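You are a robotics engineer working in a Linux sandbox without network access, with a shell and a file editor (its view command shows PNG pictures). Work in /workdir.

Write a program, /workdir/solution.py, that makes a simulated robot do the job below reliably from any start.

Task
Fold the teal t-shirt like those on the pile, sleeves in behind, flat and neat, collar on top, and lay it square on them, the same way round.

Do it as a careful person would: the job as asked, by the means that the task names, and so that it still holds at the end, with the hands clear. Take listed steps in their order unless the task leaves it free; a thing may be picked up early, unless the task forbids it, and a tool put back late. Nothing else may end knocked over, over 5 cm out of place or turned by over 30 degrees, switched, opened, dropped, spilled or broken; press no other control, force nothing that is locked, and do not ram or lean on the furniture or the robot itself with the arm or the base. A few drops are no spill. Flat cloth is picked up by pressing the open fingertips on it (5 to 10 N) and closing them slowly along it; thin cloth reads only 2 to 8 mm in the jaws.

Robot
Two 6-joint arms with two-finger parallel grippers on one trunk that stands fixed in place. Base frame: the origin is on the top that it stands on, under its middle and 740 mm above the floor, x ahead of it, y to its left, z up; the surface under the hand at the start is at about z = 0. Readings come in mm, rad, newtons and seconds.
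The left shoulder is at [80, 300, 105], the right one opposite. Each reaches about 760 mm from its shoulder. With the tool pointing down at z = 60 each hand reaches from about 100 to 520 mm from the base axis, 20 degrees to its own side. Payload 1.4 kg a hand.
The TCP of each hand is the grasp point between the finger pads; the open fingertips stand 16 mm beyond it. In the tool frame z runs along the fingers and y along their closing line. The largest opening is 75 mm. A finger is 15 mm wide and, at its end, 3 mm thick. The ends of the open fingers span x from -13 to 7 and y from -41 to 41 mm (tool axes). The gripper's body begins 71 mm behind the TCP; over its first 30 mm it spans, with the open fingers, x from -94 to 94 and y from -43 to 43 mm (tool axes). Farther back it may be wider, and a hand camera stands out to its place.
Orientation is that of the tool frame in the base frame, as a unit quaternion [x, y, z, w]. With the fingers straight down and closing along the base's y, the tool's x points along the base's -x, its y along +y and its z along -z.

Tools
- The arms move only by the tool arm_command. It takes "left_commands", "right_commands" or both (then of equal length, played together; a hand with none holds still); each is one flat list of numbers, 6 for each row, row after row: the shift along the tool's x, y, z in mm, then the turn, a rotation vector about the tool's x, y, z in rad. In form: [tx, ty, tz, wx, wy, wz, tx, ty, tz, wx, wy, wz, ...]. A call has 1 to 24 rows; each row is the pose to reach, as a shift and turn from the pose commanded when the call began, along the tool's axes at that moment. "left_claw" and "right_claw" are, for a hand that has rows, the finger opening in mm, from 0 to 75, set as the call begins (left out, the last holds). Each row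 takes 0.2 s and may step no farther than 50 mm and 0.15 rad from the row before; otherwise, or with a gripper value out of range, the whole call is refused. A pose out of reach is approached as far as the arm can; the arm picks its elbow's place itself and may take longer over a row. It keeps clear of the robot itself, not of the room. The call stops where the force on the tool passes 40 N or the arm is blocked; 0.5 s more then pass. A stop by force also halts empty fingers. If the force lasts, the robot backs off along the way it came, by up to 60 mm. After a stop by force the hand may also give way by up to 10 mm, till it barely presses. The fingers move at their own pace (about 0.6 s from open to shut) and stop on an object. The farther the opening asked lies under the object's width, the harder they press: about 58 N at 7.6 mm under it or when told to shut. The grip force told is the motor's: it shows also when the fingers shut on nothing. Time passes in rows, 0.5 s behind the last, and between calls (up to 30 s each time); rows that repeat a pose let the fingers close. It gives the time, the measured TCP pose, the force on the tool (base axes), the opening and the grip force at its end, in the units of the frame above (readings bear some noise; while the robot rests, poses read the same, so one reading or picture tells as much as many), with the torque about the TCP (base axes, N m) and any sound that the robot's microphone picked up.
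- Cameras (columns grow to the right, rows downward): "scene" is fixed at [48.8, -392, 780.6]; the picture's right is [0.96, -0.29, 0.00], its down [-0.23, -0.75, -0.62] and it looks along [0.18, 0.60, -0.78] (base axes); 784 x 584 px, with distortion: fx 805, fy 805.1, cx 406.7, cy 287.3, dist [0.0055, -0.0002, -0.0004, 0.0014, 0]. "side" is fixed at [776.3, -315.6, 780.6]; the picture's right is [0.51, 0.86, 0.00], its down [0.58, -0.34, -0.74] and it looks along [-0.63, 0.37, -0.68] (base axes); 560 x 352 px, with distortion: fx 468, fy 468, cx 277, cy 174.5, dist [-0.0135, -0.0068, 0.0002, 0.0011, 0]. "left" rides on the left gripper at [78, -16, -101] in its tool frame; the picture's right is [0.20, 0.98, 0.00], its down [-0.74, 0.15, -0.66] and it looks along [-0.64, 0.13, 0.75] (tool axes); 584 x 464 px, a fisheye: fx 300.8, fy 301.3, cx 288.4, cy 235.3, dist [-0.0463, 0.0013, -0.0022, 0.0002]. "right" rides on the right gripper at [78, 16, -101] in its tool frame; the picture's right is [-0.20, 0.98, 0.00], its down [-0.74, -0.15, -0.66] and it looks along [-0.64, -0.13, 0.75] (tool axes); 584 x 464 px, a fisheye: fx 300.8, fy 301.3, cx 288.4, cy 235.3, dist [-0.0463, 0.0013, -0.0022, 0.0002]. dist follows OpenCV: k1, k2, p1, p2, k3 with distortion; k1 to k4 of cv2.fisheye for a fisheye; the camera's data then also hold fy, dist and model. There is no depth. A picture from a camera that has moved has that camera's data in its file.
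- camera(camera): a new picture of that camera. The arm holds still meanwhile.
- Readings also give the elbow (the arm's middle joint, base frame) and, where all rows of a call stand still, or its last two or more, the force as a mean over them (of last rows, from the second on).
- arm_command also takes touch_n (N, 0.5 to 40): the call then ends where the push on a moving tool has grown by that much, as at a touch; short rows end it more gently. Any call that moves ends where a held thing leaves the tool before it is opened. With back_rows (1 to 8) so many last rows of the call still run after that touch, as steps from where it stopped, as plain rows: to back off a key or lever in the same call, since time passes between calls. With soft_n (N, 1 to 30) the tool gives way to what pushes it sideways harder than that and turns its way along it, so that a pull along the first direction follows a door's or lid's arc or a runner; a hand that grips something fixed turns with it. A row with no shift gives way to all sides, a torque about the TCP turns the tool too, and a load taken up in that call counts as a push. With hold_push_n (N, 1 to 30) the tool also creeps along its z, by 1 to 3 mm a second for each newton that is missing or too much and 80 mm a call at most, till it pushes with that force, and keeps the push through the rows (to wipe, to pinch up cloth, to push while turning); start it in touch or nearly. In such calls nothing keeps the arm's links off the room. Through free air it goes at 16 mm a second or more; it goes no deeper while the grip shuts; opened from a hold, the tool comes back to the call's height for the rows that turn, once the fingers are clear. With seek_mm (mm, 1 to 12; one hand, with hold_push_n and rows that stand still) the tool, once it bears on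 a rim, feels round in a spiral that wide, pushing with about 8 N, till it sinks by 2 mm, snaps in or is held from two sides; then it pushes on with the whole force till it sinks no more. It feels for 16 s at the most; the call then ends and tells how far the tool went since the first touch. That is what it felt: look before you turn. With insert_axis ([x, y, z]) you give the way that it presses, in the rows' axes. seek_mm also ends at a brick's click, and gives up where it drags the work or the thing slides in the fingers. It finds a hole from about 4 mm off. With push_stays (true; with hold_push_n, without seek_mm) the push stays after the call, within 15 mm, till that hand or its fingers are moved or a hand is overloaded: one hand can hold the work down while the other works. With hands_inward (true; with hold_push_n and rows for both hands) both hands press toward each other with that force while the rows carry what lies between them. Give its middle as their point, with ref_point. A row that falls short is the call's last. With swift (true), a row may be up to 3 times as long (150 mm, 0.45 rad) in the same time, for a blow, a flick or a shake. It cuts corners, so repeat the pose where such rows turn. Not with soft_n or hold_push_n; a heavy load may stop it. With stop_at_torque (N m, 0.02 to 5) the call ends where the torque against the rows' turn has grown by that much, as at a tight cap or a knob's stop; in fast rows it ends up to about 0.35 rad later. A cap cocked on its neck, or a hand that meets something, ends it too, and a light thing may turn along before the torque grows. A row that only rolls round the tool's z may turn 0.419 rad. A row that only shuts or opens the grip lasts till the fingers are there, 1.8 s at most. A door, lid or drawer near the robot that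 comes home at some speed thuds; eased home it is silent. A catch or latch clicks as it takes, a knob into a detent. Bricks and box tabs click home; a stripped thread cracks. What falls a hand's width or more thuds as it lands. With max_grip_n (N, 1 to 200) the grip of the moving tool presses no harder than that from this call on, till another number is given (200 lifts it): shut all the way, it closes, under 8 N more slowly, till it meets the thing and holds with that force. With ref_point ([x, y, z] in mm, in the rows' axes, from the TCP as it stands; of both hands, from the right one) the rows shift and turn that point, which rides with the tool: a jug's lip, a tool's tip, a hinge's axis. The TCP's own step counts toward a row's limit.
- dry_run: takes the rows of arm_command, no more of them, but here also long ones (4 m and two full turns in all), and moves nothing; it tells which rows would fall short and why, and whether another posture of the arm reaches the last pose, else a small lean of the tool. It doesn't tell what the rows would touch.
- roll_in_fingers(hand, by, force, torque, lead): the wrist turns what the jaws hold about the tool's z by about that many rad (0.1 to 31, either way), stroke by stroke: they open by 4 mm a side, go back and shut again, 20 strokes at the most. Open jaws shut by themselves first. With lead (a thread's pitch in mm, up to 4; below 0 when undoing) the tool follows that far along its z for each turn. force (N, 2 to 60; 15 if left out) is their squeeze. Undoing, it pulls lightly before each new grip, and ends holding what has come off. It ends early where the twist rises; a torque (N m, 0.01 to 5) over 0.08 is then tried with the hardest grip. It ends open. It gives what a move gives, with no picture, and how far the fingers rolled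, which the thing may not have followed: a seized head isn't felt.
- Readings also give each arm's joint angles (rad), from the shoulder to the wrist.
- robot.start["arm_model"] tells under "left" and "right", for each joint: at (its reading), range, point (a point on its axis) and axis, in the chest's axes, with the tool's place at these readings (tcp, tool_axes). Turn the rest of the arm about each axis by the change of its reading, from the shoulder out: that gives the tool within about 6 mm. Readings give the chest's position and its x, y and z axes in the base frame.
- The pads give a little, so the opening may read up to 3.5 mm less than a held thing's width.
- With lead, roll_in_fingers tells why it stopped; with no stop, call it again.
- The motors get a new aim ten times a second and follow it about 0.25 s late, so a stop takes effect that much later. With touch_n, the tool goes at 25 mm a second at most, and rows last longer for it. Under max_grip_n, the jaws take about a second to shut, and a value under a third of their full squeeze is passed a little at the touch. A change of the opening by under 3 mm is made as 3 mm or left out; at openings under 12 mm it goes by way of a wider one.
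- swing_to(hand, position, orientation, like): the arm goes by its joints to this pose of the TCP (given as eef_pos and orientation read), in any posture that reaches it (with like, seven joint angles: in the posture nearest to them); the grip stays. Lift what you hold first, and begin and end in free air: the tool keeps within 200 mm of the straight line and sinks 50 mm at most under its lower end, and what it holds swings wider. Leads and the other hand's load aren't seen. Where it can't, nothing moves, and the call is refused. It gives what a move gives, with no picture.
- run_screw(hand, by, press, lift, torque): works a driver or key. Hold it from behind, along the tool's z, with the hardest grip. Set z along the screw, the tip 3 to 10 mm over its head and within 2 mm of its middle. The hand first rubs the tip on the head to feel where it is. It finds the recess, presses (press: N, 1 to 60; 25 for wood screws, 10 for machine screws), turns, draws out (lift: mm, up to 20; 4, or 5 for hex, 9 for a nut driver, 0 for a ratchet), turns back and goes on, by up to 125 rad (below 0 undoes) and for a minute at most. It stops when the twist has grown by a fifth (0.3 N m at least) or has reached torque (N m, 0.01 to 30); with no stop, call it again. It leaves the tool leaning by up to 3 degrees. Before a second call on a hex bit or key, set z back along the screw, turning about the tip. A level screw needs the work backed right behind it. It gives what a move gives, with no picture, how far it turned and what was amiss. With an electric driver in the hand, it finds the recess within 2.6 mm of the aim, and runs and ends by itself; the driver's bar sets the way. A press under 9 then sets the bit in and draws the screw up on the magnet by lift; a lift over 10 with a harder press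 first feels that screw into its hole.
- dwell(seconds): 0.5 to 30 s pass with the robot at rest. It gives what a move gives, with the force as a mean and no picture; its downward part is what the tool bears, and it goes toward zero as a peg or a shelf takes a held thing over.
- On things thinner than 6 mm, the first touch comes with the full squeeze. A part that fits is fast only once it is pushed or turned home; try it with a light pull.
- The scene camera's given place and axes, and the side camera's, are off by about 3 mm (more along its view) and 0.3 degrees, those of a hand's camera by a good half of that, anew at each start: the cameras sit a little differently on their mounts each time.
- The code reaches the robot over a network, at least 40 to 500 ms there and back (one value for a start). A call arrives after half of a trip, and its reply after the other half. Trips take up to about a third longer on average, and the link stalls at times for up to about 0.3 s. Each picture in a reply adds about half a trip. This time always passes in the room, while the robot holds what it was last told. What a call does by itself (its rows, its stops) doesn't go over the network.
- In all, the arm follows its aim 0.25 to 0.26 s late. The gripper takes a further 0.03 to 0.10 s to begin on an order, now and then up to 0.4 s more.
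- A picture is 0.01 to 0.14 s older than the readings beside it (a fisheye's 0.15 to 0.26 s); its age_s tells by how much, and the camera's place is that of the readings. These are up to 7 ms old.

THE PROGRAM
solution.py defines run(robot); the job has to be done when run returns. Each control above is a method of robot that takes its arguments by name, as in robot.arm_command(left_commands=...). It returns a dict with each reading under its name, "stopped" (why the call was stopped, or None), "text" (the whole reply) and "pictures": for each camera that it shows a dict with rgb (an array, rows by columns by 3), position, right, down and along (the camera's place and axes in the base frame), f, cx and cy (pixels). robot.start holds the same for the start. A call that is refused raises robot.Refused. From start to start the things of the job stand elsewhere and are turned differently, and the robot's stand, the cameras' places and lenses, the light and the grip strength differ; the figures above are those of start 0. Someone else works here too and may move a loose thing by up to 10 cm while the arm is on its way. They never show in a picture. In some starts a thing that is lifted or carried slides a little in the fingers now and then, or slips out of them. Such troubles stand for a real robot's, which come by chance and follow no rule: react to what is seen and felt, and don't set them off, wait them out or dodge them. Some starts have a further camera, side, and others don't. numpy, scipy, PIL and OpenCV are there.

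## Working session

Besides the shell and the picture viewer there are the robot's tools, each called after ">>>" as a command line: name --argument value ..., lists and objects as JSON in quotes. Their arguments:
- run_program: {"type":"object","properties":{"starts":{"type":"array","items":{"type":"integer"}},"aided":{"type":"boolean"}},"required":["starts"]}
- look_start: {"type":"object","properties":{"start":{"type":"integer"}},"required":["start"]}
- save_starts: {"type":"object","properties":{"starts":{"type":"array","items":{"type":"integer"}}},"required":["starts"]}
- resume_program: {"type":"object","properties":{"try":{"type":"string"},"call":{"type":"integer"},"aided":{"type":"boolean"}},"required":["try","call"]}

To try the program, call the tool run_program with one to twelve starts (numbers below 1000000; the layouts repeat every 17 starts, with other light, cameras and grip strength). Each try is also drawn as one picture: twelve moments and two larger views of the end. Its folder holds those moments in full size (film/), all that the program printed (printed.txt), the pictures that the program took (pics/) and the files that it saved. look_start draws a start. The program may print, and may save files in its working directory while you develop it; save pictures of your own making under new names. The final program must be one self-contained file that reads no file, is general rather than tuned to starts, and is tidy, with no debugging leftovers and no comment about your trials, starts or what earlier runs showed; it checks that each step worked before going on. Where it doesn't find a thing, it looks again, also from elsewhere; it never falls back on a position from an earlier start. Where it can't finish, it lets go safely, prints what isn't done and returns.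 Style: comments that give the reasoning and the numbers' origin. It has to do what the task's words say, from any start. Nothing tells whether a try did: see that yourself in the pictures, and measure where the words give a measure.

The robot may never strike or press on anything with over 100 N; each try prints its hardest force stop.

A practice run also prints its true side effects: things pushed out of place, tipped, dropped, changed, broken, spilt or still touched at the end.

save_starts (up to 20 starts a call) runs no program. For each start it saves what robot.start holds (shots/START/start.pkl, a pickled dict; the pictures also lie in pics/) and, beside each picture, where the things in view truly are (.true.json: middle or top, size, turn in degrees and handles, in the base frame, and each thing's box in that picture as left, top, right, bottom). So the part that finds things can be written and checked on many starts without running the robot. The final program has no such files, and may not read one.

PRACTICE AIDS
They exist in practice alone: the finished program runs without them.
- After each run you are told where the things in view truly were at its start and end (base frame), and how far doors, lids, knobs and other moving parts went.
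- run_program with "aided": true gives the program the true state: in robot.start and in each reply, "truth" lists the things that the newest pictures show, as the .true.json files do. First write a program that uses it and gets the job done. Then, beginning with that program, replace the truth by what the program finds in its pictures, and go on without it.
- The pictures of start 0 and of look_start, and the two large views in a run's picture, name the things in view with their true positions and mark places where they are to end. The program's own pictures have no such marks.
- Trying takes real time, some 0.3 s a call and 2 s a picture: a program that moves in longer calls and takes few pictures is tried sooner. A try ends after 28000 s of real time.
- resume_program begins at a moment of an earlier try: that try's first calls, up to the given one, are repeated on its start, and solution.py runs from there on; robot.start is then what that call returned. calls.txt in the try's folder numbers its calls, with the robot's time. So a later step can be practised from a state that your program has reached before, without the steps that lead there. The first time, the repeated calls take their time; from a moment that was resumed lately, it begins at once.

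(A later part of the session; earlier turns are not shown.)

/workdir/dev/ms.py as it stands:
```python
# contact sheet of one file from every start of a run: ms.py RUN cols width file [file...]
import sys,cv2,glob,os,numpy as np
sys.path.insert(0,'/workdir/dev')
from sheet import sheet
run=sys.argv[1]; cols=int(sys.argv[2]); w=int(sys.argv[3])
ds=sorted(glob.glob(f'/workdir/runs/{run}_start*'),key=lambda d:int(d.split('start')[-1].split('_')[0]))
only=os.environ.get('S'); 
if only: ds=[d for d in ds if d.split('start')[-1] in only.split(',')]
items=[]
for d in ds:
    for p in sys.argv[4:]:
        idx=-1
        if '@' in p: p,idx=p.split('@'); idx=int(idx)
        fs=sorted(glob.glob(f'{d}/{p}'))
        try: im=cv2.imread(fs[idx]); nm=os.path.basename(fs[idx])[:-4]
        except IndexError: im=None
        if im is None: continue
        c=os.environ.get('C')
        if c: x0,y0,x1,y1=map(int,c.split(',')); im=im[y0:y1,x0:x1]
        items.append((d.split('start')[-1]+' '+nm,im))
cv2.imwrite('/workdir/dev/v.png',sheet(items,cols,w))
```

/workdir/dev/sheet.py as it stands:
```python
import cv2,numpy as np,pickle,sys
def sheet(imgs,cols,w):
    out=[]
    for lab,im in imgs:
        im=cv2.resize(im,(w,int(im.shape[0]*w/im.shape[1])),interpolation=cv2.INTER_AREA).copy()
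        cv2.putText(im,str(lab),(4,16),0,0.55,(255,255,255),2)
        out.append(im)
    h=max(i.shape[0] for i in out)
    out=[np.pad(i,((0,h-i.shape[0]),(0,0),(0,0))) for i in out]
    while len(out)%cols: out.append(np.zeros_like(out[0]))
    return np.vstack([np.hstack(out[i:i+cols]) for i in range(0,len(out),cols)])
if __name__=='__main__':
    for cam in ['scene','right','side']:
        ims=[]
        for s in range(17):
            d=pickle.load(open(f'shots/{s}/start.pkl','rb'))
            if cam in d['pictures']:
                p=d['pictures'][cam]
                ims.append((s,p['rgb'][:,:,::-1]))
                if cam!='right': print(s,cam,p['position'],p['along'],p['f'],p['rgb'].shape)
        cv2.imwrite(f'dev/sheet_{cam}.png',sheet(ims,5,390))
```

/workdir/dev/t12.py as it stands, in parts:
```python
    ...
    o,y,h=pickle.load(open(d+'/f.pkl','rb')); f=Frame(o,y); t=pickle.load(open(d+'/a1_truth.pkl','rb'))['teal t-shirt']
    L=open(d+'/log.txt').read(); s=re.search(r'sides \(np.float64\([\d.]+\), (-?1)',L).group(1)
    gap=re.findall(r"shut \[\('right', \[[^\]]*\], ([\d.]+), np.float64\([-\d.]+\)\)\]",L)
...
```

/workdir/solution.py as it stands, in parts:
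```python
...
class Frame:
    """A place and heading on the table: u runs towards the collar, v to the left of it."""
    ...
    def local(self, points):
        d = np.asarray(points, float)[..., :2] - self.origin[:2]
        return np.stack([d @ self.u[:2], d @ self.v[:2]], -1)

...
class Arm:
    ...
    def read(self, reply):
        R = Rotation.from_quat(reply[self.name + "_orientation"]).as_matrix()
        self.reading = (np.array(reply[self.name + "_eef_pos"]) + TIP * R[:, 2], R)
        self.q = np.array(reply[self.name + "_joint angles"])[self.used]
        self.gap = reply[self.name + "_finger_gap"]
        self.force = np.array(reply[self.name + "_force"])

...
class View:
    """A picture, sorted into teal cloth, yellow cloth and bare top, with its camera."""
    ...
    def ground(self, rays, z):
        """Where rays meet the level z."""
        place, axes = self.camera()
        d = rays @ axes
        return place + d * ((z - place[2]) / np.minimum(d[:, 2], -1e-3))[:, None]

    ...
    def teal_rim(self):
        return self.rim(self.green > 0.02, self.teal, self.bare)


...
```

>>> run_program --starts '[255,272,289,259,276,293,256,273,290,262,279,296]' --aided true

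```text
start 255: the program ran to its end; ended at 91 s after 46 calls; force stops 0; side effects: none; picture: runs/019_start255/film.png
truly, at the start (base frame, mm): teal t-shirt middle [302.0, -14.0, 2.0], its own corners (two of the hem, then the upper outer ends) [[25.0, -83.0, 2.0], [279.0, -299.0, 2.0], [568.0, -90.0, 3.0], [183.0, 236.0, 3.0]], the middle of its top edge [433.0, 140.0, 2.0], 100% lying open; folded yellow t-shirt middle [498.0, -328.0, 31.0], turned -35.0 degrees; folded red t-shirt middle [507.0, -318.0, 10.0], turned -37.0 degrees; starch tin middle [177.0, 559.0, 159.0], turned -45.0 degrees
truly, at the end (base frame, mm): teal t-shirt middle [500.0, -325.0, 59.0], its own corners (two of the hem, then the upper outer ends) [[515.0, -267.0, 50.0], [506.0, -315.0, 43.0], [536.0, -318.0, 43.0], [575.0, -294.0, 50.0]], the middle of its top edge [568.0, -227.0, 41.0], 27% lying open; folded yellow t-shirt middle [498.0, -328.0, 31.0], turned -35.0 degrees; folded red t-shirt middle [507.0, -318.0, 10.0], turned -37.0 degrees; starch tin middle [177.0, 559.0, 159.0], turned -45.0 degrees; soap tin middle [85.0, 651.0, 139.0], turned -45.0 degrees

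start 272: the program ran to its end; ended at 125 s after 60 calls; force stops 0; side effects: none; picture: runs/019_start272/film.png
truly, at the start (base frame, mm): teal t-shirt middle [302.0, -14.0, 2.0], its own corners (two of the hem, then the upper outer ends) [[25.0, -83.0, 2.0], [279.0, -299.0, 2.0], [568.0, -90.0, 3.0], [183.0, 236.0, 3.0]], the middle of its top edge [433.0, 140.0, 2.0], 100% lying open; folded yellow t-shirt middle [498.0, -328.0, 31.0], turned -35.0 degrees; folded red t-shirt middle [507.0, -318.0, 10.0], turned -37.0 degrees; starch tin middle [177.0, 559.0, 159.0], turned -45.0 degrees
truly, at the end (base frame, mm): teal t-shirt middle [498.0, -334.0, 60.0], its own corners (two of the hem, then the upper outer ends) [[531.0, -267.0, 48.0], [555.0, -281.0, 53.0], [533.0, -284.0, 55.0], [576.0, -309.0, 63.0]], the middle of its top edge [593.0, -270.0, 55.0], 26% lying open; folded yellow t-shirt middle [498.0, -328.0, 31.0], turned -35.0 degrees; folded red t-shirt middle [507.0, -318.0, 10.0], turned -37.0 degrees; starch tin middle [177.0, 559.0, 159.0], turned -45.0 degrees; soap tin middle [85.0, 651.0, 139.0], turned -45.0 degrees

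start 289: the program ran to its end; ended at 120 s after 60 calls; force stops 0; side effects: none; picture: runs/019_start289/film.png
truly, at the start (base frame, mm): teal t-shirt middle [302.0, -14.0, 2.0], its own corners (two of the hem, then the upper outer ends) [[25.0, -83.0, 2.0], [279.0, -299.0, 2.0], [568.0, -90.0, 3.0], [183.0, 236.0, 3.0]], the middle of its top edge [433.0, 140.0, 2.0], 100% lying open; folded yellow t-shirt middle [498.0, -328.0, 31.0], turned -35.0 degrees; folded red t-shirt middle [507.0, -318.0, 10.0], turned -37.0 degrees; starch tin middle [177.0, 559.0, 159.0], turned -45.0 degrees
truly, at the end (base frame, mm): teal t-shirt middle [497.0, -339.0, 59.0], its own corners (two of the hem, then the upper outer ends) [[533.0, -271.0, 50.0], [558.0, -288.0, 46.0], [523.0, -299.0, 55.0], [561.0, -274.0, 43.0]], the middle of its top edge [586.0, -265.0, 50.0], 27% lying open; folded yellow t-shirt middle [498.0, -328.0, 31.0], turned -35.0 degrees; folded red t-shirt middle [507.0, -318.0, 10.0], turned -37.0 degrees; starch tin middle [177.0, 559.0, 159.0], turned -45.0 degrees; soap tin middle [85.0, 651.0, 139.0], turned -45.0 degrees

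start 259: the program ran to its end; ended at 90 s after 47 calls; force stops 0; side effects: none; picture: runs/019_start259/film.png
truly, at the start (base frame, mm): teal t-shirt middle [402.0, 90.0, 2.0], its own corners (two of the hem, then the upper outer ends) [[134.0, 189.0, 2.0], [223.0, -132.0, 2.0], [579.0, -123.0, 3.0], [445.0, 363.0, 3.0]], the middle of its top edge [597.0, 143.0, 2.0], 100% lying open; folded yellow t-shirt middle [348.0, -330.0, 31.0], turned -66.0 degrees; folded red t-shirt middle [360.0, -333.0, 10.0], turned -69.0 degrees; button tin middle [670.0, -460.0, 146.0], turned -90.0 degrees; starch tin middle [670.0, 520.0, 159.0], turned -90.0 degrees; soap tin middle [670.0, 650.0, 139.0], turned -90.0 degrees
truly, at the end (base frame, mm): teal t-shirt middle [339.0, -339.0, 61.0], its own corners (two of the hem, then the upper outer ends) [[382.0, -305.0, 52.0], [391.0, -325.0, 47.0], [409.0, -347.0, 43.0], [408.0, -316.0, 56.0]], the middle of its top edge [447.0, -282.0, 43.0], 27% lying open; folded yellow t-shirt middle [348.0, -330.0, 31.0], turned -66.0 degrees; folded red t-shirt middle [360.0, -333.0, 10.0], turned -69.0 degrees; button tin middle [670.0, -460.0, 146.0], turned -90.0 degrees

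start 276: the program ran to its end; ended at 150 s after 60 calls; force stops 0; side effects: none; picture: runs/019_start276/film.png
truly, at the start (base frame, mm): teal t-shirt middle [402.0, 90.0, 2.0], its own corners (two of the hem, then the upper outer ends) [[134.0, 189.0, 2.0], [223.0, -132.0, 2.0], [579.0, -123.0, 3.0], [445.0, 363.0, 3.0]], the middle of its top edge [597.0, 143.0, 2.0], 100% lying open; folded yellow t-shirt middle [348.0, -330.0, 31.0], turned -66.0 degrees; button tin middle [670.0, -460.0, 146.0], turned -90.0 degrees; starch tin middle [670.0, 520.0, 159.0], turned -90.0 degrees; soap tin middle [670.0, 650.0, 139.0], turned -90.0 degrees
truly, at the end (base frame, mm): teal t-shirt middle [351.0, -330.0, 57.0], its own corners (two of the hem, then the upper outer ends) [[410.0, -302.0, 45.0], [428.0, -348.0, 64.0], [387.0, -319.0, 72.0], [417.0, -214.0, 2.0]], the middle of its top edge [462.0, -348.0, 62.0], 29% lying open; folded yellow t-shirt middle [348.0, -330.0, 31.0], turned -66.0 degrees; folded red t-shirt middle [360.0, -333.0, 10.0], turned -69.0 degrees; button tin middle [670.0, -460.0, 146.0], turned -90.0 degrees; starch tin middle [670.0, 520.0, 159.0], turned -90.0 degrees

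start 293: the program ran to its end; ended at 127 s after 60 calls; force stops 0; side effects: none; picture: runs/019_start293/film.png
truly, at the start (base frame, mm): teal t-shirt middle [402.0, 90.0, 2.0], its own corners (two of the hem, then the upper outer ends) [[134.0, 189.0, 2.0], [223.0, -132.0, 2.0], [579.0, -123.0, 3.0], [445.0, 363.0, 3.0]], the middle of its top edge [597.0, 143.0, 2.0], 100% lying open; folded yellow t-shirt middle [348.0, -330.0, 31.0], turned -66.0 degrees; folded red t-shirt middle [360.0, -333.0, 10.0], turned -69.0 degrees; button tin middle [670.0, -460.0, 146.0], turned -90.0 degrees; starch tin middle [670.0, 520.0, 159.0], turned -90.0 degrees; soap tin middle [670.0, 650.0, 139.0], turned -90.0 degrees
truly, at the end (base frame, mm): teal t-shirt middle [335.0, -341.0, 58.0], its own corners (two of the hem, then the upper outer ends) [[405.0, -284.0, 55.0], [409.0, -321.0, 49.0], [390.0, -310.0, 60.0], [406.0, -359.0, 63.0]], the middle of its top edge [437.0, -297.0, 43.0], 27% lying open; folded yellow t-shirt middle [348.0, -330.0, 31.0], turned -66.0 degrees; folded red t-shirt middle [360.0, -333.0, 10.0], turned -69.0 degrees; button tin middle [670.0, -460.0, 146.0], turned -90.0 degrees; starch tin middle [670.0, 520.0, 159.0], turned -90.0 degrees

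start 256: the program ran to its end; ended at 91 s after 46 calls; force stops 0; side effects: none; picture: runs/019_start256/film.png
truly, at the start (base frame, mm): teal t-shirt middle [342.0, 78.0, 2.0], its own corners (two of the hem, then the upper outer ends) [[134.0, 273.0, 2.0], [91.0, -57.0, 2.0], [423.0, -187.0, 3.0], [489.0, 313.0, 3.0]], the middle of its top edge [543.0, 52.0, 2.0], 100% lying open; folded yellow t-shirt middle [381.0, -321.0, 31.0], turned -107.0 degrees; folded red t-shirt middle [388.0, -331.0, 10.0], turned -109.0 degrees; button tin middle [670.0, -460.0, 146.0], turned -90.0 degrees; starch tin middle [670.0, 520.0, 159.0], turned -90.0 degrees; soap tin middle [670.0, 650.0, 139.0], turned -90.0 degrees
truly, at the end (base frame, mm): teal t-shirt middle [371.0, -319.0, 58.0], its own corners (two of the hem, then the upper outer ends) [[445.0, -320.0, 47.0], [434.0, -332.0, 50.0], [444.0, -322.0, 53.0], [424.0, -353.0, 58.0]], the middle of its top edge [467.0, -367.0, 43.0], 27% lying open; folded yellow t-shirt middle [381.0, -321.0, 31.0], turned -107.0 degrees; folded red t-shirt middle [388.0, -331.0, 10.0], turned -109.0 degrees; button tin middle [670.0, -460.0, 146.0], turned -90.0 degrees; starch tin middle [670.0, 520.0, 159.0], turned -90.0 degrees

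start 273: the program ran to its end; ended at 127 s after 60 calls; force stops 0; side effects: none; picture: runs/019_start273/film.png
truly, at the start (base frame, mm): teal t-shirt middle [342.0, 78.0, 2.0], its own corners (two of the hem, then the upper outer ends) [[134.0, 273.0, 2.0], [91.0, -57.0, 2.0], [423.0, -187.0, 3.0], [489.0, 313.0, 3.0]], the middle of its top edge [543.0, 52.0, 2.0], 100% lying open; folded yellow t-shirt middle [381.0, -321.0, 31.0], turned -107.0 degrees; folded red t-shirt middle [388.0, -331.0, 10.0], turned -109.0 degrees; button tin middle [670.0, -460.0, 146.0], turned -90.0 degrees; starch tin middle [670.0, 520.0, 159.0], turned -90.0 degrees; soap tin middle [670.0, 650.0, 139.0], turned -90.0 degrees
truly, at the end (base frame, mm): teal t-shirt middle [383.0, -322.0, 59.0], its own corners (two of the hem, then the upper outer ends) [[468.0, -341.0, 57.0], [443.0, -352.0, 61.0], [451.0, -326.0, 63.0], [472.0, -244.0, 23.0]], the middle of its top edge [463.0, -399.0, 80.0], 28% lying open; folded yellow t-shirt middle [381.0, -321.0, 31.0], turned -107.0 degrees; folded red t-shirt middle [388.0, -331.0, 10.0], turned -109.0 degrees; button tin middle [670.0, -460.0, 146.0], turned -90.0 degrees; starch tin middle [670.0, 520.0, 159.0], turned -90.0 degrees

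start 290: the program ran to its end; ended at 137 s after 60 calls; force stops 0; side effects: none; picture: runs/019_start290/film.png
truly, at the start (base frame, mm): teal t-shirt middle [342.0, 78.0, 2.0], its own corners (two of the hem, then the upper outer ends) [[134.0, 273.0, 2.0], [91.0, -57.0, 2.0], [423.0, -187.0, 3.0], [489.0, 313.0, 3.0]], the middle of its top edge [543.0, 52.0, 2.0], 100% lying open; folded yellow t-shirt middle [381.0, -321.0, 31.0], turned -107.0 degrees; folded red t-shirt middle [388.0, -331.0, 10.0], turned -109.0 degrees; button tin middle [670.0, -460.0, 146.0], turned -90.0 degrees; starch tin middle [670.0, 520.0, 159.0], turned -90.0 degrees; soap tin middle [670.0, 650.0, 139.0], turned -90.0 degrees
truly, at the end (base frame, mm): teal t-shirt middle [373.0, -324.0, 56.0], its own corners (two of the hem, then the upper outer ends) [[467.0, -320.0, 46.0], [445.0, -354.0, 51.0], [438.0, -313.0, 53.0], [427.0, -392.0, 62.0]], the middle of its top edge [477.0, -384.0, 43.0], 28% lying open; folded yellow t-shirt middle [381.0, -321.0, 31.0], turned -107.0 degrees; folded red t-shirt middle [388.0, -331.0, 10.0], turned -109.0 degrees; button tin middle [670.0, -460.0, 146.0], turned -90.0 degrees; starch tin middle [670.0, 520.0, 159.0], turned -90.0 degrees

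start 262: the program ran to its end; ended at 101 s after 46 calls; force stops 0; side effects: none; picture: runs/019_start262/film.png
truly, at the start (base frame, mm): teal t-shirt middle [353.0, 84.0, 2.0], its own corners (two of the hem, then the upper outer ends) [[89.0, -23.0, 2.0], [364.0, -193.0, 7.0], [628.0, 45.0, 3.0], [202.0, 316.0, 2.0]], the middle of its top edge [462.0, 255.0, 2.0], 100% lying open; folded yellow t-shirt middle [423.0, -302.0, 31.0], turned -16.0 degrees; folded red t-shirt middle [435.0, -297.0, 10.0], turned -18.0 degrees; starch tin middle [177.0, 559.0, 159.0], turned -45.0 degrees
truly, at the end (base frame, mm): teal t-shirt middle [421.0, -308.0, 58.0], its own corners (two of the hem, then the upper outer ends) [[423.0, -248.0, 47.0], [432.0, -245.0, 49.0], [389.0, -226.0, 46.0], [478.0, -252.0, 62.0]], the middle of its top edge [475.0, -207.0, 43.0], 26% lying open; folded yellow t-shirt middle [423.0, -302.0, 31.0], turned -16.0 degrees; folded red t-shirt middle [435.0, -297.0, 10.0], turned -18.0 degrees

start 279: the program ran to its end; ended at 112 s after 60 calls; force stops 0; side effects: none; picture: runs/019_start279/film.png
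truly, at the start (base frame, mm): teal t-shirt middle [353.0, 84.0, 2.0], its own corners (two of the hem, then the upper outer ends) [[89.0, -23.0, 2.0], [364.0, -193.0, 7.0], [628.0, 45.0, 3.0], [202.0, 316.0, 2.0]], the middle of its top edge [462.0, 255.0, 2.0], 100% lying open; folded yellow t-shirt middle [423.0, -302.0, 31.0], turned -16.0 degrees; folded red t-shirt middle [435.0, -297.0, 10.0], turned -18.0 degrees; starch tin middle [177.0, 559.0, 159.0], turned -45.0 degrees
truly, at the end (base frame, mm): teal t-shirt middle [425.0, -292.0, 57.0], its own corners (two of the hem, then the upper outer ends) [[450.0, -220.0, 50.0], [487.0, -259.0, 50.0], [437.0, -227.0, 57.0], [344.0, -182.0, 1.0]], the middle of its top edge [507.0, -226.0, 49.0], 29% lying open; folded yellow t-shirt middle [423.0, -302.0, 31.0], turned -16.0 degrees; folded red t-shirt middle [435.0, -297.0, 10.0], turned -18.0 degrees; starch tin middle [177.0, 559.0, 159.0], turned -45.0 degrees; soap tin middle [85.0, 651.0, 139.0], turned -45.0 degrees

start 296: the program ran to its end; ended at 118 s after 63 calls; force stops 0; side effects: none; picture: runs/019_start296/film.png
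truly, at the start (base frame, mm): teal t-shirt middle [353.0, 84.0, 2.0], its own corners (two of the hem, then the upper outer ends) [[89.0, -23.0, 2.0], [364.0, -193.0, 7.0], [628.0, 45.0, 3.0], [202.0, 316.0, 2.0]], the middle of its top edge [462.0, 255.0, 2.0], 100% lying open; folded yellow t-shirt middle [423.0, -302.0, 31.0], turned -16.0 degrees; folded red t-shirt middle [435.0, -297.0, 10.0], turned -18.0 degrees; starch tin middle [177.0, 559.0, 159.0], turned -45.0 degrees
truly, at the end (base frame, mm): teal t-shirt middle [422.0, -312.0, 61.0], its own corners (two of the hem, then the upper outer ends) [[418.0, -230.0, 60.0], [480.0, -267.0, 53.0], [437.0, -253.0, 58.0], [472.0, -258.0, 57.0]], the middle of its top edge [485.0, -220.0, 68.0], 24% lying open; folded yellow t-shirt middle [423.0, -302.0, 31.0], turned -16.0 degrees; folded red t-shirt middle [435.0, -297.0, 10.0], turned -18.0 degrees; starch tin middle [177.0, 559.0, 159.0], turned -45.0 degrees; soap tin middle [85.0, 651.0, 139.0], turned -45.0 degrees
```

```bash
cd /workdir/dev && S=272,273,276,279,289,290,293,296 python3 ms.py 019 4 400 half.png end.png; cp v.png v1.png;  S=255,256,259,262 python3 ms.py 019 4 400 end.png; python3 -c "
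import cv2,numpy as np
cv2.imwrite('v.png',cv2.resize(np.vstack([cv2.imread('v1.png'),cv2.imread('v.png')]),None,fx=.8,fy=.8,interpolation=cv2.INTER_AREA))"; for d in ../runs/019_*; do echo $d $(grep -E "variant|strip|RESULT|cut|gave" $d/log.txt | sed 's/np.float64//g' | cut -c1-200) $(grep shut $d/log.txt | tail -2 | sed 's/np.float64//g'); done
```

```text
../runs/019_start255 variant 0 strip (155, -204, 49.3 deg) 66.6 90.3 92.3 RESULT [ 5.1 -0.7] -0.5 169.6 91.1 shut [('right', [-0.0, -3.0, -1.0], 3.2, (7.9)), ('left', [-1.0, 1.0, -1.0], 3.8, (6.0))] shut [('right', [-3.0, -1.0, -1.0], 6.3, (9.0))]
../runs/019_start256 variant 0 strip (96, -2, -8.9 deg) 66.4 90.4 86.3 RESULT [-4.9 2.5] 1.2 173.5 90.8 shut [('left', [1.0, -2.0, 2.0], 3.1, (9.1)), ('right', [-0.0, 4.0, 1.0], 3.5, (8.2))] shut [('right', [-3.0, -3.0, -2.0], 4.4, (8.0))]
../runs/019_start259 variant 0 strip (215, -51, 26.3 deg) 67.6 91.5 93.7 RESULT [-6.3 -0.4] 3.0 170.7 90.3 shut [('right', [-2.0, -0.0, -2.0], 2.0, (7.0)), ('left', [-2.0, -2.0, -3.0], 3.1, (8.2))] shut [('right', [-3.0, -1.0, -4.0], 6.6, (7.5))]
../runs/019_start262 variant 0 strip (238, -118, 58.8 deg) 65.5 81.7 88.1 RESULT [-0.9 -0.6] -2.3 155.8 100.2 shut [('right', [-2.0, -0.0, 3.0], 4.2, (8.5)), ('left', [-4.0, 1.0, -6.0], 3.9, (5.4))] shut [('right', [-1.0, 2.0, 4.0], 7.8, (8.8))]
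../runs/019_start272 variant 1 strip (173, -201, 51.6 deg) 82.0 83.6 75.3 RESULT [ 4.2 -7.1] -6.2 174.9 124.3 shut [('left', [-11.0, 3.0, 1.0], 6.7, (10.9)), ('right', [11.0, -9.0, 1.0], 7.0, (8.9))] shut [('right', [-3.0, -6.0, -3.0], 5.9, (11.9))]
../runs/019_start273 variant 1 strip (95, -8, -7.1 deg) 80.9 85.3 73.7 RESULT [-5.7 -0.6] 2.1 172.6 126.9 shut [('left', [1.0, 14.0, 5.0], 7.3, (14.0)), ('right', [-3.0, -9.0, -2.0], 5.1, (9.1))] shut [('right', [3.0, -2.0, -7.0], 7.1, (5.7))]
../runs/019_start276 variant 1 strip (217, -47, 25.0 deg) 90.5 80.7 76.7 RESULT [-3.4 -6.3] 8.7 182.8 149.2 shut [('left', [3.0, -4.0, 3.0], 6.2, (8.7)), ('right', [3.0, -2.0, -0.0], 4.9, (7.8))] shut [('right', [-4.0, -3.0, -6.0], 5.2, (8.4))]
../runs/019_start279 variant 1 strip (237, -113, 57.7 deg) 84.3 86.6 90.9 RESULT [2.2 9.4] -0.3 194.7 111.5 shut [('left', [-15.0, 8.0, -1.0], 6.2, (15.4)), ('right', [8.0, -13.0, 1.0], 5.9, (9.0))] shut [('right', [-8.0, -5.0, -3.0], 4.0, (11.3))]
../runs/019_start289 variant 2 strip (175, -200, 52.7 deg) 79.3 84.9 77.5 RESULT [ 3.6 -4.8] -0.2 182.8 120.1 shut [('left', [1.0, -1.0, 3.0], 6.3, (10.5)), ('right', [3.0, -5.0, 1.0], 6.9, (9.0))] shut [('right', [-3.0, -1.0, -1.0], 5.0, (11.5))]
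../runs/019_start290 variant 2 strip (93, -15, -6.6 deg) 88.9 83.0 89.6 RESULT [ 2.4 -5.5] -4.9 177.9 136.1 shut [('left', [1.0, -0.0, 3.0], 6.0, (9.8)), ('right', [-0.0, 0.0, 1.0], 5.0, (10.6))] shut [('right', [-1.0, -4.0, -5.0], 4.0, (8.1))]
../runs/019_start293 variant 2 strip (204, -48, 24.6 deg) 89.5 80.8 88.1 RESULT [-8.4 -1.1] -2.5 184.0 126.0 shut [('left', [3.0, -4.0, 3.0], 7.4, (8.8)), ('right', [1.0, 0.0, 0.0], 6.7, (10.0))] shut [('right', [-1.0, 1.0, -3.0], 5.1, (7.8))]
../runs/019_start296 variant 2 strip (242, -112, 58.9 deg) 83.1 82.3 90.3 RESULT [-1.2 2.8] -6.1 175.6 117.8 shut [('left', [5.0, -5.0, 2.0], 7.2, (9.7)), ('right', [1.0, -1.0, 1.0], 6.8, (8.7))] shut [('right', [-1.0, -1.0, -3.0], 6.0, (9.3))]
```

View /workdir/dev/v.png

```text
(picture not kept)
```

```bash
cd /workdir/dev && ls ../runs/019_start276/pics ../runs/019_start276/film | tr '\n' ' '; grep -E "hang|flip|plan|packet" ../runs/019_start276/log.txt | cut -c1-220 | tail -7; python3 ms.py 019 4 400 'pics/*scene.png@-1'
```

```text
../runs/019_start276/film: 00_0s.png 01_20s.png 02_34s.png 03_47s.png 04_61s.png 05_72s.png 06_78s.png 07_98s.png 08_108s.png 09_120s.png 10_138s.png 11_150s.png  ../runs/019_start276/pics: 000_left.json 000_left.png 000_right.json 000_right.png 000_scene.json 000_scene.png 000_side.json 000_side.png 002_left.json 002_left.png 003_right.json 003_right.png 006_left.json 006_left.png 007_right.json 007_right.png 009_left.json 009_left.png 010_right.json 010_right.png 023_left.json 023_left.png 026_right.json 026_right.png 039_left.json 039_left.png 042_right.json 042_right.png 050_scene.json 050_scene.png 051_side.json 051_side.png 058_left.json 058_left.png 060_right.json 060_right.png 069_scene.json 069_scene.png 070_side.json 070_side.png 076_right.json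 076_right.png 078_right.json 078_right.png  plan [('left', 27, [384.0, 75.0, 5.0], -65, 36), ('right', 26, [417.0, 3.0, 5.0], 115, 28)] every row is in reach
   own hang  [[233, 63], [236, -37], [209, 3], [238, 3]] z [44, 33, 79, 81] neck [264  12] top 254.0 open 0.1
   packet (33, -175, 25.7 deg) near 206 far 430 right -105 left 105 [ 1.4 -3.4  4.1]
{'flip': np.int64(-90), 'pitch': 0, 'skew': np.int64(0), 'lean': 0, 'rt': [(-20, 0), (-30, 0), (-30, 0), (-30, 0)]}
 plan [('right', 6, [238.0, -78.0, 10.0], -64, 12)] every row is in reach
   own hang  [[68, 5], [114, -40], [131, -12], [115, 68]] z [43, 78, 127, 27] neck [154 -54] top 296.0 open 0.1
   packet (65, -499, 30.4 deg) near 211 far 437 right -94 left 89 [-10.8 -10.6  24. ]
```

View /workdir/dev/v.png

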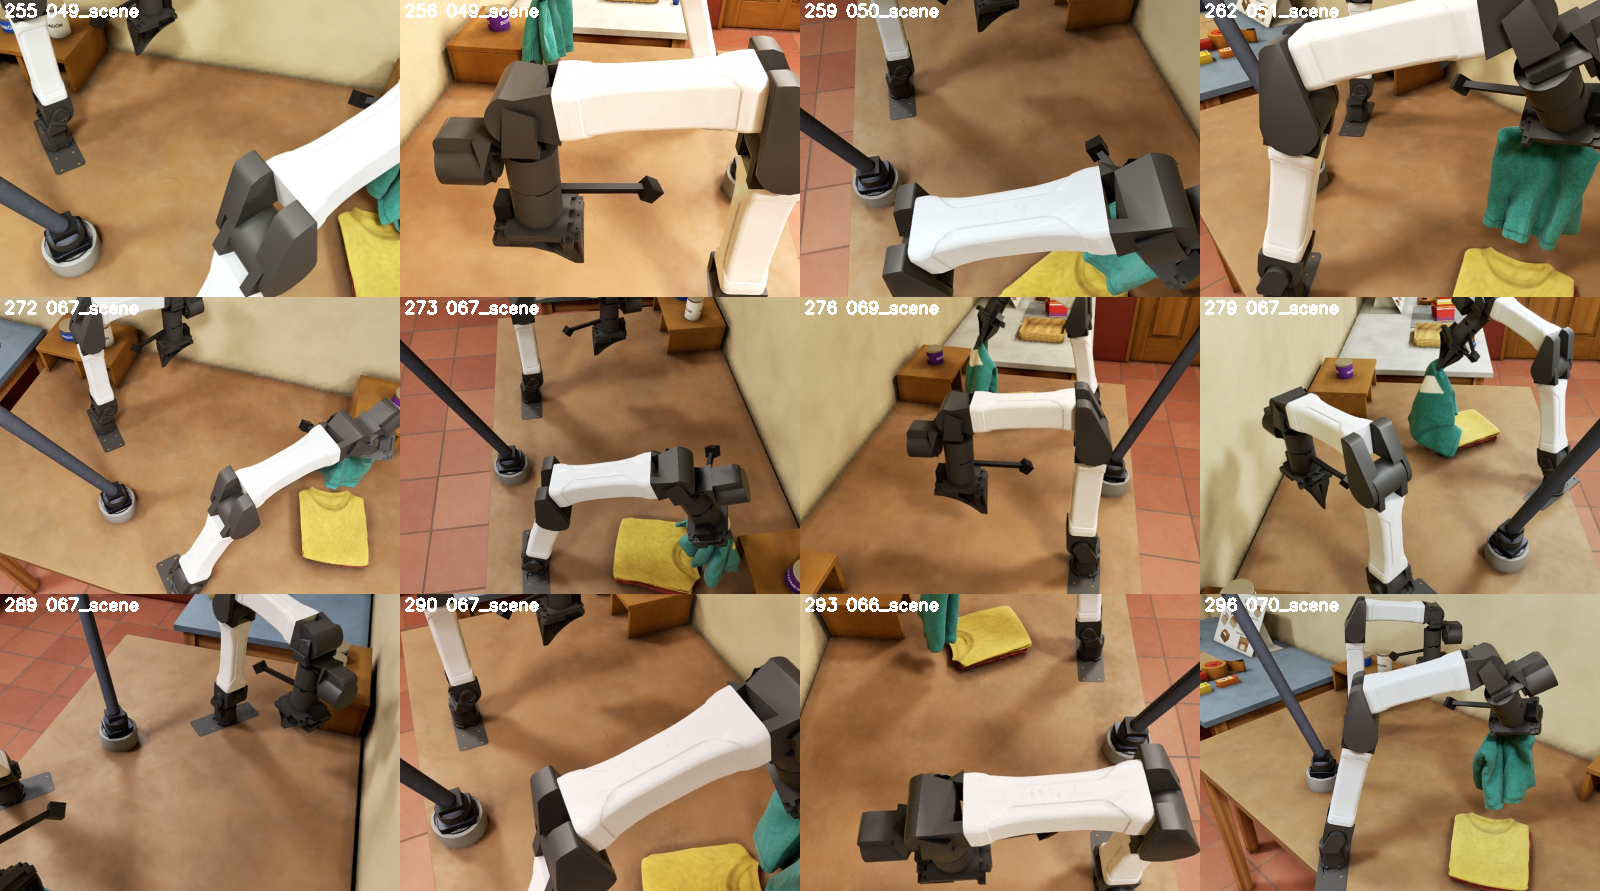

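```bash
cd /workdir/dev && for d in ../runs/019_* ../runs/018_* ../runs/017_start{17,21,22,28,40,44,46,48}; do echo ${d: -12} $(grep -o "sides (np.float64([0-9.]*), -\?1" $d/log.txt | sed 's/.*, //') $(grep "own hang" $d/log.txt | tail -1 | cut -c12-) '| end' $(grep "own end" $d/log.txt | sed 's/.*neck//'); done; S=262,279,296,290,293,259 python3 ms.py 019 3 530 'pics/*side.png@-1'
```

```text
019_start255 -1 [[139, 5], [44, -11], [46, -24], [125, -41]] z [111, 72, 44, 105] neck [167 -9] top 291.0 open 0.1 | end [123 1] top 90.0 open 0.3
019_start256 -1 [[115, 17], [115, 9], [121, 21], [133, -12]] z [97, 107, 108, 125] neck [166 -7] top 297.0 open 0.1 | end [ 96 -19] top 82.0 open 0.3
019_start259 -1 [[90, 7], [82, -9], [94, -37], [125, -10]] z [108, 94, 97, 107] neck [127 7] top 295.0 open 0.1 | end [110 4] top 89.0 open 0.3
019_start262 -1 [[101, 9], [115, 8], [127, 47], [140, -37]] z [97, 97, 103, 119] neck [178 -18] top 292.0 open 0.1 | end [106 -24] top 82.0 open 0.3
019_start272 -1 [[124, -5], [129, -18], [131, 0], [123, -45]] z [99, 90, 117, 125] neck [158 -36] top 292.0 open 0.1 | end [102 -45] top 90.0 open 0.3
019_start273 -1 [[108, 6], [133, -3], [141, 21], [81, 104]] z [44, 108, 121, 30] neck [189 -31] top 301.0 open 0.2 | end [101 -51] top 101.0 open 0.3
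019_start276 -1 [[68, 5], [114, -40], [131, -12], [115, 68]] z [43, 78, 127, 27] neck [154 -54] top 296.0 open 0.1 | end [ 97 -63] top 96.0 open 0.3
019_start279 -1 [[100, 1], [106, -29], [157, -9], [105, 87]] z [43, 91, 109, 2] neck [141 -55] top 293.0 open 0.1 | end [ 96 -60] top 91.0 open 0.3
019_start289 -1 [[120, 3], [131, -20], [115, 1], [145, -22]] z [94, 91, 131, 95] neck [176 -30] top 292.0 open 0.1 | end [102 -36] top 85.0 open 0.3
019_start290 -1 [[125, 29], [142, -10], [125, 19], [133, -42]] z [93, 102, 121, 120] neck [160 -22] top 296.0 open 0.1 | end [110 -32] top 82.0 open 0.3
019_start293 -1 [[145, 15], [98, -10], [117, -5], [119, -42]] z [98, 93, 126, 137] neck [167 -11] top 297.0 open 0.1 | end [95 -6] top 82.0 open 0.3
019_start296 -1 [[102, 6], [107, -49], [126, -12], [121, -48]] z [60, 110, 126, 127] neck [175 -63] top 301.0 open 0.1 | end [ 96 -37] top 93.0 open 0.2
018_start204 -1 [[69, -14], [100, -31], [159, 15], [99, 95]] z [66, 74, 114, 27] neck [131 -13] top 284.0 open 0.1 | end [ 95 -31] top 93.0 open 0.3
018_start207 -1 [[56, 9], [68, -35], [84, -62], [125, 24]] z [62, 64, 47, 52] neck [160 -50] top 296.0 open 0.1 | end [100 -68] top 100.0 open 0.3
018_start208 -1 [[71, -16], [99, -56], [110, -21], [74, 87]] z [49, 91, 119, 43] neck [140 -8] top 300.0 open 0.1 | end [105 -7] top 95.0 open 0.3
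018_start211 -1 [[82, 26], [9, -19], [116, -10], [127, -36]] z [93, 79, 26, 125] neck [136 8] top 294.0 open 0.1 | end [119 18] top 87.0 open 0.3
018_start215 1 [[119, 9], [115, -30], [140, 25], [109, -53]] z [68, 107, 116, 121] neck [159 -18] top 293.0 open 0.1 | end [113 -12] top 80.0 open 0.3
018_start219 -1 [[99, 7], [116, -2], [89, -84], [77, 103]] z [68, 111, 104, 31] neck [151 -43] top 309.0 open 0.2 | end [ 77 -49] top 87.0 open 0.3
018_start220 -1 [[71, -11], [119, -1], [130, -14], [144, 54]] z [54, 84, 113, 35] neck [159 -61] top 291.0 open 0.1 | end [107 -69] top 85.0 open 0.3
018_start222 -1 [[47, 18], [65, -25], [90, -28], [119, 82]] z [56, 57, 43, 27] neck [134 7] top 286.0 open 0.1 | end [110 11] top 95.0 open 0.3
018_start223 -1 [[44, 10], [96, -15], [99, 19], [106, -53]] z [72, 100, 93, 89] neck [108 -34] top 293.0 open 0.1 | end [106 -19] top 92.0 open 0.3
018_start229 -1 [[59, 2], [107, -11], [109, 2], [128, 54]] z [59, 99, 99, 19] neck [133 -45] top 297.0 open 0.1 | end [103 -46] top 93.0 open 0.3
018_start230 1 [[81, -29], [143, -4], [147, -16], [79, 96]] z [44, 97, 109, 40] neck [133 -67] top 291.0 open 0.1 | end [103 -78] top 87.0 open 0.3
018_start234 -1 [[117, 49], [45, 19], [82, -11], [84, -25]] z [78, 57, 43, 117] neck [138 -41] top 291.0 open 0.1 | end [109 -36] top 101.0 open 0.3
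/017_start17 -1 [[117, -29], [93, -32], [108, -46], [124, -73]] z [119, 137, 120, 106] neck [ 156 -107] top 316.0 open 0.1 | end [120 -66] top 87.0 open 0.3
/017_start21 -1 [[128, 0], [131, -22], [129, -9], [134, -50]] z [109, 118, 121, 132] neck [168 -35] top 312.0 open 0.1 | end [110 -12] top 80.0 open 0.3
/017_start22 -1 [[62, 40], [140, -20], [129, 12], [148, -44]] z [72, 89, 126, 134] neck [168 -1] top 300.0 open 0.1 | end [117 -7] top 89.0 open 0.3
/017_start28 -1 [[140, 5], [115, -41], [117, -16], [125, -58]] z [75, 105, 98, 108] neck [162 -50] top 302.0 open 0.1 | end [125 -27] top 86.0 open 0.3
/017_start40 1 [[131, 10], [110, -14], [139, 19], [123, -43]] z [93, 105, 136, 128] neck [154 -15] top 305.0 open 0.1 | end [120 0] top 88.0 open 0.2
/017_start44 1 [[128, 16], [99, 13], [136, 37], [126, -34]] z [91, 103, 144, 124] neck [156 12] top 303.0 open 0.1 | end [118 4] top 85.0 open 0.2
/017_start46 -1 [[107, -30], [103, -36], [125, -6], [90, -77]] z [91, 125, 118, 146] neck [126 -81] top 318.0 open 0.1 | end [119 -30] top 85.0 open 0.2
/017_start48 -1 [[123, 8], [112, -2], [125, -23], [152, -38]] z [98, 90, 122, 141] neck [171 3] top 301.0 open 0.1 | end [104 3] top 88.0 open 0.2
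```

View /workdir/dev/v.png

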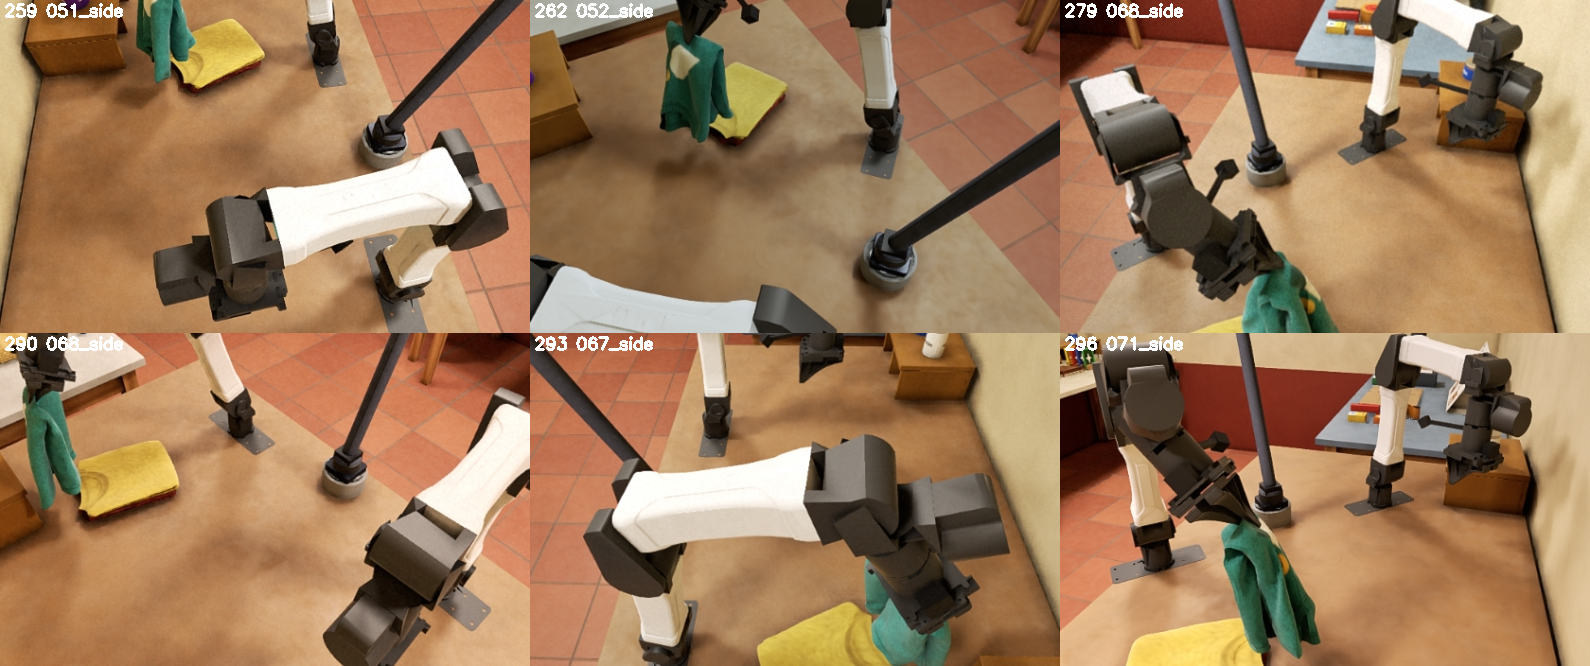

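```bash
cd /workdir/dev && cat > t14.py <<'E'
import pickle,glob,numpy as np,sys
G={}; exec(open('/workdir/solution.py').read(),G); globals().update(G)
from sheet import sheet
def load(p):
    out=[]
    for pic,cam in pickle.load(open(p,'rb')):
        v=View(pic); v.place,v.axes=cam; out.append(v)
    return out
items=[]
for d in sorted(glob.glob('/workdir/runs/019_*')):
    o,y,h=pickle.load(open(d+'/f.pkl','rb')); f=Frame(o,y); t=pickle.load(open(d+'/a1_truth.pkl','rb'))['teal t-shirt']
    im=np.full((540,266,3),255,'u1'); px=lambda p:(int(133-p[1]),int(490-p[0]))
    for v,c in zip(load(d+'/a1.pkl'),((0,0,255),(255,0,0))):
        for p in f.local(v.ground(v.teal_rim(),8)): cv2.circle(im,px(p),1,c,-1)
        cv2.circle(im,px(np.clip(f.local(v.place),[-45,-128],[485,128])),5,c,-1)
    for p in f.local(np.array(t['own_corners']+[t['neck']])): cv2.drawMarker(im,px(p),(0,150,0),0,8,2)
    for p in f.local(np.array(t['corners'])): cv2.drawMarker(im,px(p),(0,0,0),1,8,2)
    cv2.line(im,px((0,0)),px((440,0)),(200,200,200))
    items.append((d[-3:],im))
cv2.imwrite('v.png',sheet(items,6,266))
E
python3 t14.py
```

```text
(no output)
```

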